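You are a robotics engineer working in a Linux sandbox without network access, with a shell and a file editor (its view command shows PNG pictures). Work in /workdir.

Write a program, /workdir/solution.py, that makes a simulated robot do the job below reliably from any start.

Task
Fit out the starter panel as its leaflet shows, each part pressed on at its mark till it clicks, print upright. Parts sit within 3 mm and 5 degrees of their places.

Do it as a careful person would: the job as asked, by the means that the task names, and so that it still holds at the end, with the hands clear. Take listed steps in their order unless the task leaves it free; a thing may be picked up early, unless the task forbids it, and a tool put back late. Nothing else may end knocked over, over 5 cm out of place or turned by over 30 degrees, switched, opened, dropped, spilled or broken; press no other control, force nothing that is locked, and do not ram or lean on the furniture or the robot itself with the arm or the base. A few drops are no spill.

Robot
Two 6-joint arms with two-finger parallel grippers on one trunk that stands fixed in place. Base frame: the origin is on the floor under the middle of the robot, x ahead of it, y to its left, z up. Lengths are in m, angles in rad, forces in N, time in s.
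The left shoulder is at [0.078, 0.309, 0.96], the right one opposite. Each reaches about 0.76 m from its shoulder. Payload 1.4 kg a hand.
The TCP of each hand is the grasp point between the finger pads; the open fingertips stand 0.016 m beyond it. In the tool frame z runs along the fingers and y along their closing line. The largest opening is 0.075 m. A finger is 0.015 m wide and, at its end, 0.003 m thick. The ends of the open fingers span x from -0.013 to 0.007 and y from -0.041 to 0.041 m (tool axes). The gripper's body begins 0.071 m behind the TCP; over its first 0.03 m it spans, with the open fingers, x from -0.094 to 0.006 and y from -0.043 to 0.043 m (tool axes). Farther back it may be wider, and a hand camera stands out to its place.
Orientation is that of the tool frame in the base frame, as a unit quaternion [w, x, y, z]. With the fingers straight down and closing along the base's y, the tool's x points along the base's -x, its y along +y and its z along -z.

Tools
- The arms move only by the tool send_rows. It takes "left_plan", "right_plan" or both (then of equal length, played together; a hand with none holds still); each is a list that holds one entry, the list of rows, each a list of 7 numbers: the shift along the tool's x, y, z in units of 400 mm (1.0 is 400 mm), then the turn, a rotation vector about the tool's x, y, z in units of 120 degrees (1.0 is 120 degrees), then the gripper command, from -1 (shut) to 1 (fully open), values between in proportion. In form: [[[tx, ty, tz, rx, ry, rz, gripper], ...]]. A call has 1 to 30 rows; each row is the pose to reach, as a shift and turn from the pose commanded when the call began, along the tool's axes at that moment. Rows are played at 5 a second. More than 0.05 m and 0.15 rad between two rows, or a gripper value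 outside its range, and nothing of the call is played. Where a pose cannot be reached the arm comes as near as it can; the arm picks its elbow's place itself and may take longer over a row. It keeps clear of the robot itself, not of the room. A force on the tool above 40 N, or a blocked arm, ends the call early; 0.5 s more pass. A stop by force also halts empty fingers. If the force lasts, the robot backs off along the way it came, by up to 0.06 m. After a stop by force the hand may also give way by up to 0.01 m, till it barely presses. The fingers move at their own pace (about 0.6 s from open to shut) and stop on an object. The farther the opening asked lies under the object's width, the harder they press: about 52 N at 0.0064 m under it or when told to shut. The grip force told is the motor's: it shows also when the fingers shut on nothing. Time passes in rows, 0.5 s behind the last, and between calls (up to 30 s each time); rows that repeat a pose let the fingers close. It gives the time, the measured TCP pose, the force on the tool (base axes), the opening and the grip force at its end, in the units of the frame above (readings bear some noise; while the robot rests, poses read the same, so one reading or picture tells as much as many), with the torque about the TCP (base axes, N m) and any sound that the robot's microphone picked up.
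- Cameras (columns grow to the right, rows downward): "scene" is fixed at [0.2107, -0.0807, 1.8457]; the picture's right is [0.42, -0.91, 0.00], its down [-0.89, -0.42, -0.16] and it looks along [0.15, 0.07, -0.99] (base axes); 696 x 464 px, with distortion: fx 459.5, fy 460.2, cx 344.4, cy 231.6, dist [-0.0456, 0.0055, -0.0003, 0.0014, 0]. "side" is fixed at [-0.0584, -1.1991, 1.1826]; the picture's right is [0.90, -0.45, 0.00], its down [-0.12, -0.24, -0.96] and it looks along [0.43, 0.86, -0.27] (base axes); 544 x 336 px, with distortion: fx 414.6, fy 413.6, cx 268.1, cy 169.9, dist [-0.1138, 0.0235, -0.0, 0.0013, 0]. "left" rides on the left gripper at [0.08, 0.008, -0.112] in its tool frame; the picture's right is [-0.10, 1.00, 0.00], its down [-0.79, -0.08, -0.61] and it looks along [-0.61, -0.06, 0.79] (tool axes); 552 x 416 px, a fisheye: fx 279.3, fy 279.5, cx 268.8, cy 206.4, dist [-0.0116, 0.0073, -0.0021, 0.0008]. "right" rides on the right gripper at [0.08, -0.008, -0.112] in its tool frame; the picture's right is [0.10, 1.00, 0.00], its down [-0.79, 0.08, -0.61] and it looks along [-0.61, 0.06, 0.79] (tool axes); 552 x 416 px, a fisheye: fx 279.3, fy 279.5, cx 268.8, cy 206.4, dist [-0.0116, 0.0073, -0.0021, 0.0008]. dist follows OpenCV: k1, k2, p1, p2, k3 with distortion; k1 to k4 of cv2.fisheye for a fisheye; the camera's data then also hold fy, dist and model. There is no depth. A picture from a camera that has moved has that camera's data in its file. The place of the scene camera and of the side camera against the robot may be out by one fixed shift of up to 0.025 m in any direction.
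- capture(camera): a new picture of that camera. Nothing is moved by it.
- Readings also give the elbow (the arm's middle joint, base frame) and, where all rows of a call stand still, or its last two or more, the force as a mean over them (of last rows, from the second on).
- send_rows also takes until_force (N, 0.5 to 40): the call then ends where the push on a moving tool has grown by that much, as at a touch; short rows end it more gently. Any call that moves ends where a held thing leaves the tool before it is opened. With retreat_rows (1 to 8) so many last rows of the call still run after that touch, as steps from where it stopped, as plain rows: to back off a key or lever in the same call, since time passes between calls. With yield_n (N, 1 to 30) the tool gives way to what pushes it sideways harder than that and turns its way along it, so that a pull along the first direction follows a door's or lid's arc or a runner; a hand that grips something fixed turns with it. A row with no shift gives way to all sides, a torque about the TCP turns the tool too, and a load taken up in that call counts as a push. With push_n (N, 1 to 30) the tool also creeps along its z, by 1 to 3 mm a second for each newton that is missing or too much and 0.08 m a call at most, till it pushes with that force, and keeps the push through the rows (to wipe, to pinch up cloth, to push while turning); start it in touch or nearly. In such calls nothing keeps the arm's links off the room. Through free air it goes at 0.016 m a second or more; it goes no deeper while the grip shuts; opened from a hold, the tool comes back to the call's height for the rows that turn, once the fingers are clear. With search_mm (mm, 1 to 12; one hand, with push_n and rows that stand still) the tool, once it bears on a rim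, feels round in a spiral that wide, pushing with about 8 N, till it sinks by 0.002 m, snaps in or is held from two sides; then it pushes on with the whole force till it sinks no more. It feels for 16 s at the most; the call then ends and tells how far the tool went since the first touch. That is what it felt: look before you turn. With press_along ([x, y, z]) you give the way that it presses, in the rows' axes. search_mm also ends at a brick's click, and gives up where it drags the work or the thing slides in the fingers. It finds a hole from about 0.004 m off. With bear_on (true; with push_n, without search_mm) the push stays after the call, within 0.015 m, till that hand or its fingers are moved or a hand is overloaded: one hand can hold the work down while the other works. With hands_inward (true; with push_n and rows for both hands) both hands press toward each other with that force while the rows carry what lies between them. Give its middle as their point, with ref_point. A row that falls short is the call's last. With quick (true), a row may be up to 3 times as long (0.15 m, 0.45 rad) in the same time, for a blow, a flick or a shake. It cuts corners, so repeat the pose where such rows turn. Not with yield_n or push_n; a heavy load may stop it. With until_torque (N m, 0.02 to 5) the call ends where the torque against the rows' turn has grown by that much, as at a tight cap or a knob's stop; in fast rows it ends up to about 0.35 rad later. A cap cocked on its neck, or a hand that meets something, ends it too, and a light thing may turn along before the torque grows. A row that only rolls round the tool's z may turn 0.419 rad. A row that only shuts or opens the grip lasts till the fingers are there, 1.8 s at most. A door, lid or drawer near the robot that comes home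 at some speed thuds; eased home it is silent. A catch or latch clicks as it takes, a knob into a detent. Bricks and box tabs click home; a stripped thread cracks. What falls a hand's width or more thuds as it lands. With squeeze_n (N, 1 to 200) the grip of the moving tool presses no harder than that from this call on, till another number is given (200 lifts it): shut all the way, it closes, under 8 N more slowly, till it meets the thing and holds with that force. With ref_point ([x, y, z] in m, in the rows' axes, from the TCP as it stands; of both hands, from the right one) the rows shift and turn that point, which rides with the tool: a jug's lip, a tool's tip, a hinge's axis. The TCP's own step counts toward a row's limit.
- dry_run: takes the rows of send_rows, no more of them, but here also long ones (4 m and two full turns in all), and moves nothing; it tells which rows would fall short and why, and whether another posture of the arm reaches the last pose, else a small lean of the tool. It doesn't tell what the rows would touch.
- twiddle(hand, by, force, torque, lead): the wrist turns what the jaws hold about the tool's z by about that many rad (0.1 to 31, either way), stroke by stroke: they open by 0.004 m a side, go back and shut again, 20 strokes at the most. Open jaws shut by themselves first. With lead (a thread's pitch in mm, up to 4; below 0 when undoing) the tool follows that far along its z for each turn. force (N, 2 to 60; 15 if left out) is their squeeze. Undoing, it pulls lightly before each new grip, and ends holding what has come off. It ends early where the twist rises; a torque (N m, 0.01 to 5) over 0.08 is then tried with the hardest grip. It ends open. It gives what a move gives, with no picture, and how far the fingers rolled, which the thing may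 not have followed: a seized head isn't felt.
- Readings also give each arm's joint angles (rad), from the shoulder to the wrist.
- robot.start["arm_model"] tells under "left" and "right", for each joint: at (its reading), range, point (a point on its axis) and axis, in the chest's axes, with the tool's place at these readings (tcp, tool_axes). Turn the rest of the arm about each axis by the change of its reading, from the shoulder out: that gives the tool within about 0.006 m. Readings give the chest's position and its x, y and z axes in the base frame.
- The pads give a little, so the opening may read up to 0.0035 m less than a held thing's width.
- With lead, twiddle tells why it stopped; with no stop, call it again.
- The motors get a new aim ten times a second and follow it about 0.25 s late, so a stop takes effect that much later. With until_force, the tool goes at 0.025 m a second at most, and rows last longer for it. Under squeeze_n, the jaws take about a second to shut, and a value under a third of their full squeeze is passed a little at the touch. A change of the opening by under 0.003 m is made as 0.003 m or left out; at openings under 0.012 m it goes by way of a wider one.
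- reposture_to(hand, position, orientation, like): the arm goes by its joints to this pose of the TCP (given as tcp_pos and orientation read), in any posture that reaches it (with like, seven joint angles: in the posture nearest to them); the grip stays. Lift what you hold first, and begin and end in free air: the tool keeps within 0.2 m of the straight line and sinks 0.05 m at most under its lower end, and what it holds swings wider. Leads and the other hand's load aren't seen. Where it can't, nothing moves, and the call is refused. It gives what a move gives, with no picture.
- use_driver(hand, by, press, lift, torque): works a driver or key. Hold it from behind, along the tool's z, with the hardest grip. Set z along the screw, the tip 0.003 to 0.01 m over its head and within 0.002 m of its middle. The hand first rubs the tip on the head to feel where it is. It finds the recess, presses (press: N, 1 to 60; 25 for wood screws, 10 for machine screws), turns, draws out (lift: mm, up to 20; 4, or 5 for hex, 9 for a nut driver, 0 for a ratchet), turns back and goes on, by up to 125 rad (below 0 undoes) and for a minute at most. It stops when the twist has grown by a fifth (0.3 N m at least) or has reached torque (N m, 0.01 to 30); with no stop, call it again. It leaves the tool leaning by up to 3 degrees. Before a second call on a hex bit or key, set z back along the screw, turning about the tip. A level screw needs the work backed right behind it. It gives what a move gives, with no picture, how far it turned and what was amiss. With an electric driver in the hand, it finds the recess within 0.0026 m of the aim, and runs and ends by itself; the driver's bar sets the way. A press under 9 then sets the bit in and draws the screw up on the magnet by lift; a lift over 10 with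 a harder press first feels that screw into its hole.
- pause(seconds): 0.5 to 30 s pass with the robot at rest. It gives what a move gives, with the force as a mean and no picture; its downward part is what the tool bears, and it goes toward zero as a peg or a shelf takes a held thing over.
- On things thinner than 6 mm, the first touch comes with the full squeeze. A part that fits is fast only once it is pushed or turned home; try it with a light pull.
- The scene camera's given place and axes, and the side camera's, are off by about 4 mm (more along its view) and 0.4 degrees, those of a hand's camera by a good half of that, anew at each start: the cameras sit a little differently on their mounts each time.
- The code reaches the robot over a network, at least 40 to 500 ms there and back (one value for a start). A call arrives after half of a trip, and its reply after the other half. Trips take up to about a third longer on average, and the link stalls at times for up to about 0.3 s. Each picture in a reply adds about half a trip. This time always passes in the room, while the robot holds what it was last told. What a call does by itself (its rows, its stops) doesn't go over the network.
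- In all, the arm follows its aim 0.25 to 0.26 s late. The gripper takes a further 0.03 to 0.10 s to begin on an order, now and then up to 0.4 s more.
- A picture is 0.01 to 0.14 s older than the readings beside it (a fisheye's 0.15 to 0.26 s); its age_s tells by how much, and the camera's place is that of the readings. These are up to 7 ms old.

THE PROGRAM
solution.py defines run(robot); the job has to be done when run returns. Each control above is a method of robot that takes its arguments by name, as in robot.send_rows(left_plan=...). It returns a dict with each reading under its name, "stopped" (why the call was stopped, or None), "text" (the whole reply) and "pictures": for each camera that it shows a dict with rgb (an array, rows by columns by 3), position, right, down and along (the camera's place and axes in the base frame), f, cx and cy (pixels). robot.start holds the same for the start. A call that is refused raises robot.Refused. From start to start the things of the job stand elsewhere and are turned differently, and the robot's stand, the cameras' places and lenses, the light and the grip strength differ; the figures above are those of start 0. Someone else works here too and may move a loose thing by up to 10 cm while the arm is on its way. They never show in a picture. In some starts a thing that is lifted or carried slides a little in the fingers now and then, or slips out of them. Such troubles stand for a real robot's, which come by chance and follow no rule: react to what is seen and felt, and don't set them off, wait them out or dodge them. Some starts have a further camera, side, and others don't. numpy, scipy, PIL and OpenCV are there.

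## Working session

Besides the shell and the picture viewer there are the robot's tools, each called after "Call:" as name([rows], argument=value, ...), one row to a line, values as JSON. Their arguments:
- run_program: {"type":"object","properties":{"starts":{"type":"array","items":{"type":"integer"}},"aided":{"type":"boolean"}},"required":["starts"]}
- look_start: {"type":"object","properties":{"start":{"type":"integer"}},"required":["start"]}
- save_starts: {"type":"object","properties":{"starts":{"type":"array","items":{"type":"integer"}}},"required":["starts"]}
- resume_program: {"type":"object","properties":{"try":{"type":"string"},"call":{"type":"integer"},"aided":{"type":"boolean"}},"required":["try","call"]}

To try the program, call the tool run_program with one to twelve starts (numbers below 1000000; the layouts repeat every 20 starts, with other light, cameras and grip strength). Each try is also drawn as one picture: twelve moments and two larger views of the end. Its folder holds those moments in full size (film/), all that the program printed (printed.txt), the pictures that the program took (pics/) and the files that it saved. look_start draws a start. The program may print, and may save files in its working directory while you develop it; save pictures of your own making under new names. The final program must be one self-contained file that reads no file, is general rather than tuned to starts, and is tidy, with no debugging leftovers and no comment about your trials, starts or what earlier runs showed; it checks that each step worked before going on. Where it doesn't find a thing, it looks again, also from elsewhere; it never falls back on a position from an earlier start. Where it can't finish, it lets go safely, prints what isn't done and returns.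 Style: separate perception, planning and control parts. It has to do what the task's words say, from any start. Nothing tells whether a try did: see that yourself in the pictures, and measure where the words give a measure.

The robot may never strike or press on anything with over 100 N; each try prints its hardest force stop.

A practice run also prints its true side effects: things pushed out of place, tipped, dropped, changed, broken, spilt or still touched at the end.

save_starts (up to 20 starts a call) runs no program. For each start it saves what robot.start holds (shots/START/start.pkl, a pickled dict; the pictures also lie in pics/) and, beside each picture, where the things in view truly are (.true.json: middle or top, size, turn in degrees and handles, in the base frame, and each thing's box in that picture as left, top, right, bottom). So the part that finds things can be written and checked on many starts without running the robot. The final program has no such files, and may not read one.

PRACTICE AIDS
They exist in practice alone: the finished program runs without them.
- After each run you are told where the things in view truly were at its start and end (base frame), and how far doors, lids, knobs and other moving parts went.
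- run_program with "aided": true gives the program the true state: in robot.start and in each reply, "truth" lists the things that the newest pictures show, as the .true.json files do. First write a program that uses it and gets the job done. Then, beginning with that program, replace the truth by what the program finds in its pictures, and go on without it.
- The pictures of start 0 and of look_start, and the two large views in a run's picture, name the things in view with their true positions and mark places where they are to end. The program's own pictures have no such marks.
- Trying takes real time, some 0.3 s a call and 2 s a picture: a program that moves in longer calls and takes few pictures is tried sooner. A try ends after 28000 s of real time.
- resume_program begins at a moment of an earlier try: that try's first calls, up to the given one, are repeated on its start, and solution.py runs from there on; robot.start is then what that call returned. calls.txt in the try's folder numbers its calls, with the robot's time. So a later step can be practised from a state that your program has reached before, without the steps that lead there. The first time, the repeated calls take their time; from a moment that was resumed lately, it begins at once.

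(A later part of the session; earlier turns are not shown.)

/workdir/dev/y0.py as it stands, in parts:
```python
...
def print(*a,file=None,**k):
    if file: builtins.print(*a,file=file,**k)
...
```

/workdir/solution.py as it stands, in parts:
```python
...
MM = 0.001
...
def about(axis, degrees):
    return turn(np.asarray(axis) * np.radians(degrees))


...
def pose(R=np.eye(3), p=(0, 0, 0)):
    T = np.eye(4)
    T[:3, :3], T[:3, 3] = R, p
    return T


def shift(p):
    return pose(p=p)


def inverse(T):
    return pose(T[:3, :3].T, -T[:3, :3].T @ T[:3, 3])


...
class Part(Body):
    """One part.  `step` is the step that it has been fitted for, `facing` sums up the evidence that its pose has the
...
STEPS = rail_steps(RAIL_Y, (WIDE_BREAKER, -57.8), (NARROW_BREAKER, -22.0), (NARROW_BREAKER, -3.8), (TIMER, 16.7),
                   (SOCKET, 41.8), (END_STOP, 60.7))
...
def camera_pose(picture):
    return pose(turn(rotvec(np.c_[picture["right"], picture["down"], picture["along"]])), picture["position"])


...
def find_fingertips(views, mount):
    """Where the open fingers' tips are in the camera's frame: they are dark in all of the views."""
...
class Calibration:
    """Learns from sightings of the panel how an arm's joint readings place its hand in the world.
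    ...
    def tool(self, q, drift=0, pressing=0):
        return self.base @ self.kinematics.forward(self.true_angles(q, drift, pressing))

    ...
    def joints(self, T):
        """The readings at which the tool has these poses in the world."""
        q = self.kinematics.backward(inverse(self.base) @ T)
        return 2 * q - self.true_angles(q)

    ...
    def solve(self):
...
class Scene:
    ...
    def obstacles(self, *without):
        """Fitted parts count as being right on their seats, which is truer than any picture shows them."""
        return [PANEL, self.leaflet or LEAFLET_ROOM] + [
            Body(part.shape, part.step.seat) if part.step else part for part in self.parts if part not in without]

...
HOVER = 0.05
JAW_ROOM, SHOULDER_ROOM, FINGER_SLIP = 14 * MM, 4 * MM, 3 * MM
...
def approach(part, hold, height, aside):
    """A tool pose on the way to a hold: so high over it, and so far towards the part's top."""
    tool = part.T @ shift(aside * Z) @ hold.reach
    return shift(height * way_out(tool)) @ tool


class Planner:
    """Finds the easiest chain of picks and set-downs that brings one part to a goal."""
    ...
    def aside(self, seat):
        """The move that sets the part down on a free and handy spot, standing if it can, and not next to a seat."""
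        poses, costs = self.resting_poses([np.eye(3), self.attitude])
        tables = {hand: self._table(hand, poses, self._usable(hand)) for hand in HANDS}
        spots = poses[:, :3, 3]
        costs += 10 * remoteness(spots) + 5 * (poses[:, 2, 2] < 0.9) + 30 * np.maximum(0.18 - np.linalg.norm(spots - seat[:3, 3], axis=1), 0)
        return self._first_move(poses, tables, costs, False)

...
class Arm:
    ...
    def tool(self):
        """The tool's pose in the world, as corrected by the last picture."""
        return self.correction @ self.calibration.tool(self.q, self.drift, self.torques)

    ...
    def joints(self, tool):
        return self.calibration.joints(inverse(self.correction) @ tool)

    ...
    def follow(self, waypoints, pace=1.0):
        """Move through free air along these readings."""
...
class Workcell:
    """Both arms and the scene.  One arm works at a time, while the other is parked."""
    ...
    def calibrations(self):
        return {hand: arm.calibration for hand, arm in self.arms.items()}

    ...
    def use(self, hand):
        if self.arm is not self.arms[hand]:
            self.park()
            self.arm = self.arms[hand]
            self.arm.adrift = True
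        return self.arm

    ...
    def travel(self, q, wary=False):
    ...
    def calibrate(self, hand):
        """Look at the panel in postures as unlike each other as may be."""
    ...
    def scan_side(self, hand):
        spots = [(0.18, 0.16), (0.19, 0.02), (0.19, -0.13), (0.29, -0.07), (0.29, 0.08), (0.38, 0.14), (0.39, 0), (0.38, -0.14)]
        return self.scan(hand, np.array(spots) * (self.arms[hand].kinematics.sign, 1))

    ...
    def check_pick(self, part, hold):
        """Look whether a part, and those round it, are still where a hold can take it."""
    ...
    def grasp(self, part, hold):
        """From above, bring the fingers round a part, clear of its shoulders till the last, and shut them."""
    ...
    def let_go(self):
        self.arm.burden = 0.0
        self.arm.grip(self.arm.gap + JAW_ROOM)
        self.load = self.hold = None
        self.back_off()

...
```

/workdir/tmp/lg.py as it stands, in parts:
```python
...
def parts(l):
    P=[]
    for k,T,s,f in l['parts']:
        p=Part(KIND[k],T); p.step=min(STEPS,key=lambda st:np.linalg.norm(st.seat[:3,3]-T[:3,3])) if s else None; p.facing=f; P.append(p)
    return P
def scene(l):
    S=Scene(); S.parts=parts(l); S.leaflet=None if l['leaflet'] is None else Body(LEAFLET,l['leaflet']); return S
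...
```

View /workdir/tmp/a.png

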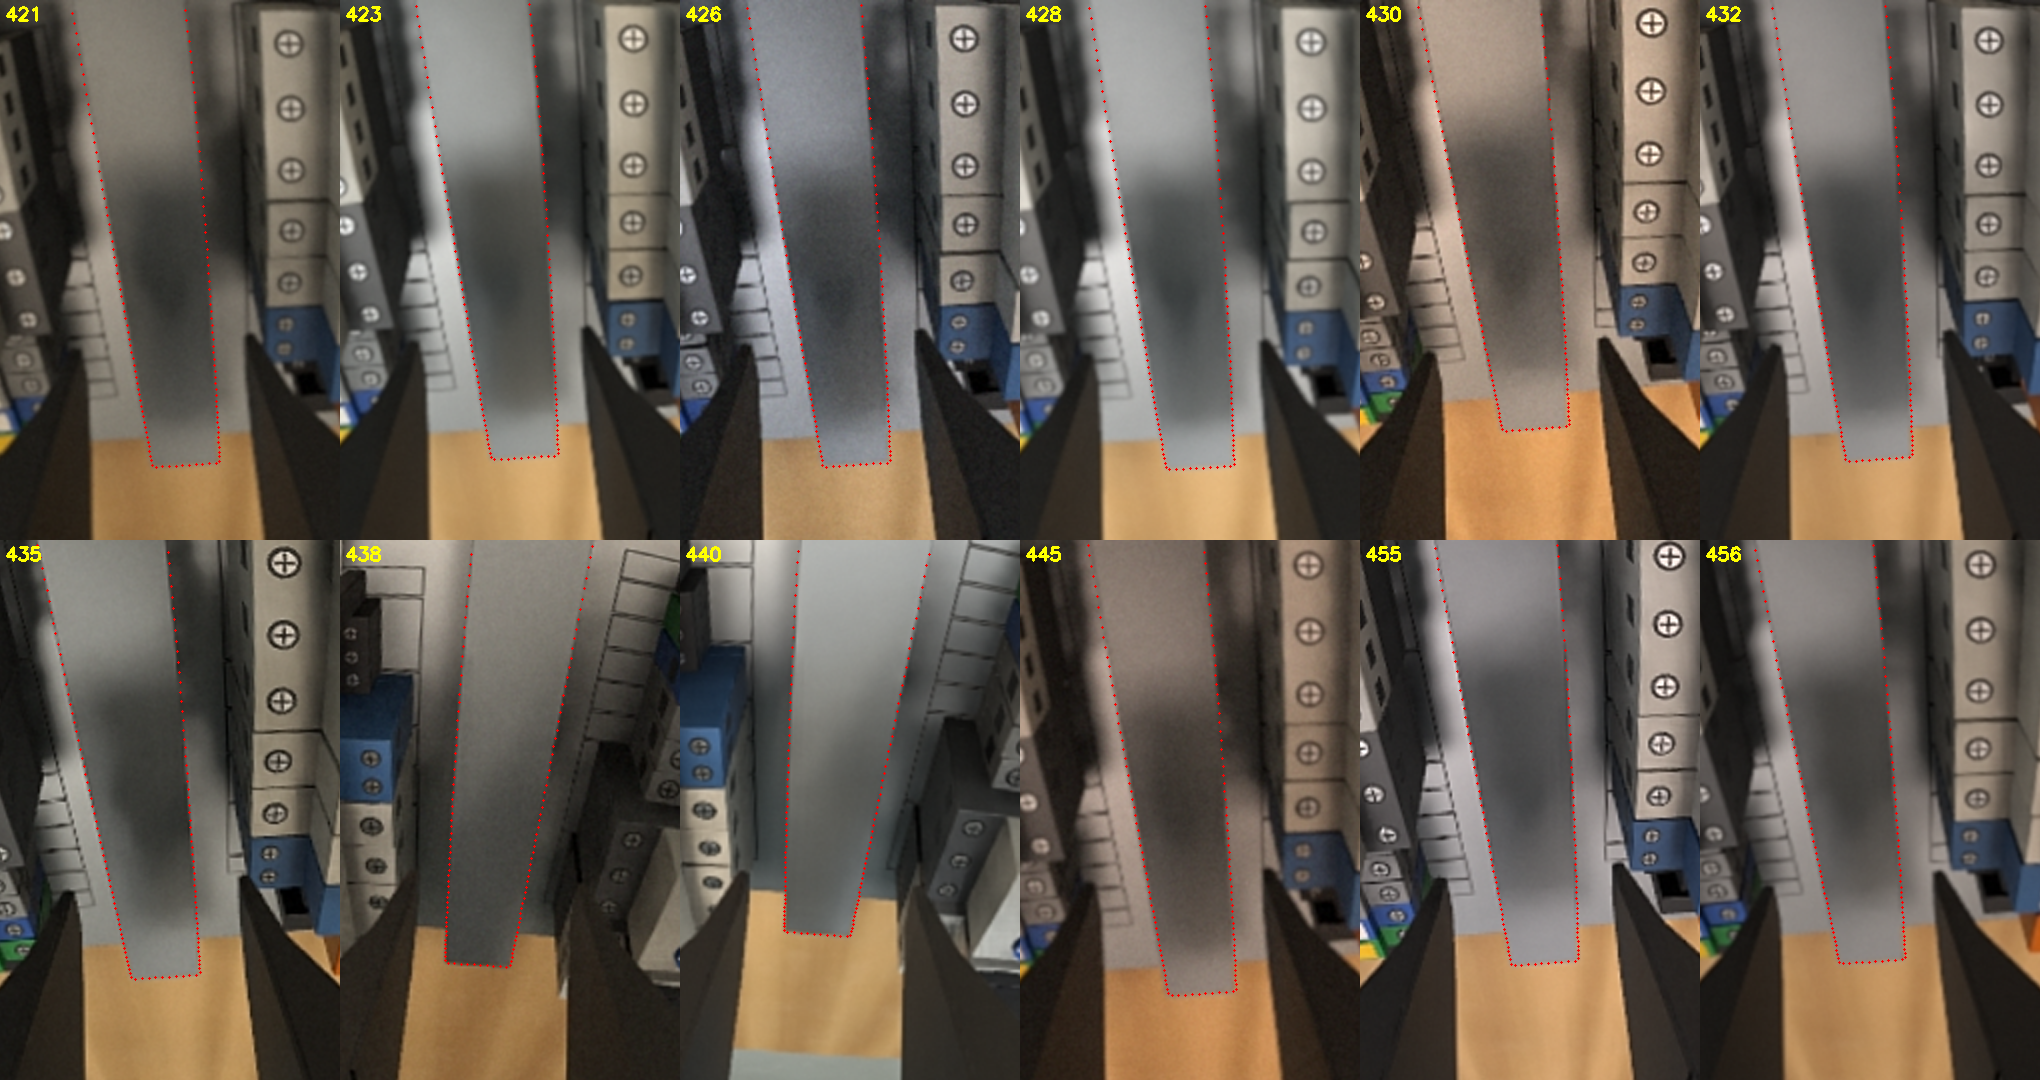

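```bash
cd /workdir && tail -2 runs/032_start445/calls.txt runs/031_start405/calls.txt 2>/dev/null || (tail -n2 runs/032_start445/calls.txt; tail -n2 runs/031_start405/calls.txt)
cat > dev/pulltest.py <<'E'


def run(robot):
    cell = Workcell(robot)
    listen = cell.ear.listen
    def loud(reply):
        if reply.get("heard"): print("   heard", reply["heard"])
        listen(reply)
    cell.ear.listen = loud
    mounts = {h: inverse(a.told) @ camera_pose(robot.capture(camera=h)["pictures"][h]) for h, a in cell.arms.items()}
    cell.stand = inverse(pose(about(Z, -89.5), (0.4443, 0.0495, 0.7368)))
    for h, a in cell.arms.items():
        a.calibration = Calibration(a.kinematics, cell.stand, mounts[h])
    for step in STEPS:
        part = Part(step.kind, step.seat); part.step = step; part.facing = 5
        cell.scene.parts.append(part)
    cell.ear.count = len(STEPS)
    for h, c in cell.calibrations.items():
        own = cell.calibrate(h) + cell.scan_side(h)
        c.fingertips = find_fingertips(own, c.mount); c.solve(); c.home = c.base
    for k in (11, 10, 12, 9, 8, 13):
        part = cell.scene.parts[k]
        for _ in range(2):
            try:
                move = Planner(cell.calibrations, cell.scene.obstacles(part), part).aside(part.T)
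                if np.isinf(move.cost):
                    print(k, part.kind.name, "no hold"); break
                hold = move.hold
                part.tried.append(part.T @ hold.reach)
                arm = cell.use(hold.hand); arm.opening = hold.opening
                cell.travel(arm.calibration.joints(approach(part, hold, HOVER, SHOULDER_ROOM)))
                cell.check_pick(part, hold); cell.grasp(part, hold)
                z = arm.tool[2, 3]; start = arm.tool
                arm.follow([arm.joints(shift(15 * MM * Z) @ start)], 0.2)
                print(k, part.kind.name, "gap %.1f of %.1f, aimed 15 mm up, rose %.1f" % (arm.gap * 1000, hold.width * 1000, (arm.tool[2, 3] - z) * 1000))
                robot.capture(camera=arm.hand)
                arm.follow([arm.joints(start)], 0.2)
                cell.let_go(); break
            except Setback as e:
                print(k, part.kind.name, "setback", e)
                with contextlib.suppress(Setback):
                    cell.let_go()
E
cat old/final_031.py dev/pulltest.py > solution.py && python -m py_compile solution.py && echo ok
```

```text
1373 2238.3 s send_rows
1374 2239.3 s send_rows
1313 2155.7 s send_rows
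1314 2156.6 s send_rows
ok
```

Call:
resume_program(try="032_start445", call=1374)

```text
start 445: the program ran to its end; ended at 2484 s after 145 calls; force stops 2, the hardest at 40 N; side effects: none; picture: runs/033_start445/film.png
truly, at the start (base frame, m): wide breaker middle [0.608, 0.35, 0.752], turned 0.0 degrees; narrow breaker middle [0.508, 0.375, 0.766], turned -90.0 degrees; narrow breaker middle [0.388, 0.375, 0.766], turned -90.0 degrees; blue timer middle [0.432, 0.453, 0.736], turned 66.0 degrees; relay socket middle [0.388, 0.312, 0.744], turned -90.0 degrees; end stop middle [0.348, -0.165, 0.745], turned -90.0 degrees; rail contactor middle [0.388, 0.235, 0.768], turned -90.0 degrees; overload relay middle [0.564, -0.152, 0.751], turned -4.0 degrees; grey terminal middle [0.296, -0.103, 0.735], turned 32.0 degrees; grey terminal middle [0.407, -0.083, 0.735], turned 57.0 degrees; grey terminal middle [0.272, -0.166, 0.735], turned -165.0 degrees; blue terminal middle [0.367, -0.329, 0.733], turned -90.0 degrees; green terminal middle [0.292, -0.282, 0.735], turned -87.0 degrees; end stop middle [0.432, -0.213, 0.734], turned -101.0 degrees; orange relay middle [0.564, -0.28, 0.739], turned -179.0 degrees; black contact block middle [0.466, -0.334, 0.742], turned 162.0 degrees
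truly, at the end (base frame, m): wide breaker middle [0.516, 0.108, 0.774], turned -89.0 degrees; narrow breaker middle [0.517, 0.055, 0.774], turned -89.0 degrees; narrow breaker middle [0.517, 0.072, 0.774], turned -89.0 degrees; blue timer middle [0.517, 0.034, 0.772], turned -89.0 degrees; relay socket middle [0.518, 0.008, 0.752], turned -89.0 degrees; end stop middle [0.518, -0.011, 0.753], turned -88.0 degrees; rail contactor middle [0.372, 0.108, 0.776], turned -89.0 degrees; overload relay middle [0.373, 0.063, 0.773], turned -89.0 degrees; grey terminal middle [0.373, 0.035, 0.758], turned 91.0 degrees; grey terminal middle [0.374, 0.01, 0.758], turned 91.0 degrees; grey terminal middle [0.374, 0.023, 0.758], turned 91.0 degrees; blue terminal middle [0.374, -0.002, 0.758], turned 91.0 degrees; green terminal middle [0.374, -0.015, 0.758], turned 91.0 degrees; end stop middle [0.375, -0.026, 0.754], turned 91.0 degrees; orange relay middle [0.519, 0.009, 0.782], turned 91.0 degrees; black contact block middle [0.372, 0.108, 0.827], turned -90.0 degrees
11 blue terminal gap 49.3 of 49.8, aimed 15 mm up, rose 2.3
10 grey terminal gap 49.4 of 49.8, aimed 15 mm up, rose 2.1
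12 green terminal gap 49.0 of 49.8, aimed 15 mm up, rose 1.7
9 grey terminal gap 49.4 of 49.8, aimed 15 mm up, rose 1.3
8 grey terminal gap 49.6 of 49.8, aimed 15 mm up, rose 1.7
13 end stop gap 47.2 of 47.8, aimed 15 mm up, rose 2.1
```

Call:
resume_program(try="031_start405", call=1314)

```text
start 405: the program ran to its end; ended at 2401 s after 140 calls; force stops 2, the hardest at 40 N; side effects: none; picture: runs/034_start405/film.png
truly, at the start (base frame, m): wide breaker middle [0.608, 0.35, 0.752], turned 0.0 degrees; narrow breaker middle [0.508, 0.375, 0.766], turned -90.0 degrees; narrow breaker middle [0.388, 0.375, 0.766], turned -90.0 degrees; blue timer middle [0.432, 0.453, 0.736], turned 66.0 degrees; relay socket middle [0.388, 0.312, 0.744], turned -90.0 degrees; end stop middle [0.348, -0.165, 0.745], turned -90.0 degrees; rail contactor middle [0.388, 0.235, 0.768], turned -90.0 degrees; overload relay middle [0.563, -0.152, 0.751], turned -4.0 degrees; grey terminal middle [0.296, -0.103, 0.735], turned 32.0 degrees; grey terminal middle [0.407, -0.083, 0.735], turned 57.0 degrees; grey terminal middle [0.272, -0.166, 0.735], turned -165.0 degrees; blue terminal middle [0.367, -0.329, 0.733], turned -90.0 degrees; green terminal middle [0.292, -0.282, 0.735], turned -87.0 degrees; end stop middle [0.432, -0.213, 0.734], turned -101.0 degrees; orange relay middle [0.564, -0.28, 0.739], turned -179.0 degrees; black contact block middle [0.466, -0.334, 0.742], turned 162.0 degrees
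truly, at the end (base frame, m): wide breaker middle [0.515, 0.108, 0.774], turned -90.0 degrees; narrow breaker middle [0.515, 0.055, 0.774], turned -90.0 degrees; narrow breaker middle [0.516, 0.072, 0.774], turned -90.0 degrees; blue timer middle [0.515, 0.034, 0.772], turned -89.0 degrees; relay socket middle [0.515, 0.008, 0.752], turned 90.0 degrees; end stop middle [0.515, -0.011, 0.753], turned -90.0 degrees; rail contactor middle [0.371, 0.112, 0.776], turned -90.0 degrees; overload relay middle [0.371, 0.066, 0.773], turned -90.0 degrees; grey terminal middle [0.371, 0.038, 0.758], turned 90.0 degrees; grey terminal middle [0.372, 0.011, 0.758], turned 90.0 degrees; grey terminal middle [0.371, 0.026, 0.758], turned -90.0 degrees; blue terminal middle [0.371, -0.001, 0.758], turned -90.0 degrees; green terminal middle [0.372, -0.013, 0.759], turned 90.0 degrees; end stop middle [0.371, -0.024, 0.754], turned 90.0 degrees; orange relay middle [0.515, 0.008, 0.781], turned -90.0 degrees; black contact block middle [0.371, 0.112, 0.827], turned -90.0 degrees
11 blue terminal gap 49.3 of 49.8, aimed 15 mm up, rose 1.8
10 grey terminal gap 49.3 of 49.8, aimed 15 mm up, rose 2.3
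12 green terminal gap 49.3 of 49.8, aimed 15 mm up, rose 2.1
9 grey terminal gap 49.3 of 49.8, aimed 15 mm up, rose 2.0
8 grey terminal gap 49.3 of 49.8, aimed 15 mm up, rose 1.9
13 end stop gap 47.2 of 47.8, aimed 15 mm up, rose 1.6
```

```bash
cd /workdir && cp old/final_031.py solution.py && for d in runs/031_* runs/032_*; do cmp solution.py $d/solution.py; done; python -m py_compile solution.py && echo "identical to the file of the last 24 tries"
grep -c "^def run" solution.py; grep -n -i "truth\|open(\|pickle\|imwrite\|\.save\|note(\|start [0-9]\|debug\|todo\|earlier run" solution.py; grep -n "print(" solution.py
echo; for p in "left the tool" "passed its limit" "has come off" "in the way" "didn't click" "out of reach" "no click was heard" "Not fitted" "fitted out"; do echo "$p: $(cat runs/03[12]_*/printed.txt | grep -c "$p") times in $(grep -l "$p" runs/03[12]_*/printed.txt | wc -l) tries"; done
```

```text
identical to the file of the last 24 tries
1
2356:            print(f"The {step.kind.name} holds against a hard pull, though no click was heard.")
2435:            print(f"Fitting the {step.kind.name}: {setback}.")
2449:            print(f"Clearing the hands: {setback}.")
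2457:        print(f"Looking over the table: {setback}.")
2465:    print(f"Not fitted: {left}." if left else "The panel is fitted out.")

left the tool: 13 times in 6 tries
passed its limit: 9 times in 6 tries
has come off: 3 times in 2 tries
in the way: 5 times in 5 tries
didn't click: 5 times in 5 tries
out of reach: 6 times in 3 tries
no click was heard: 0 times in 0 tries
Not fitted: 0 times in 0 tries
fitted out: 24 times in 24 tries
```

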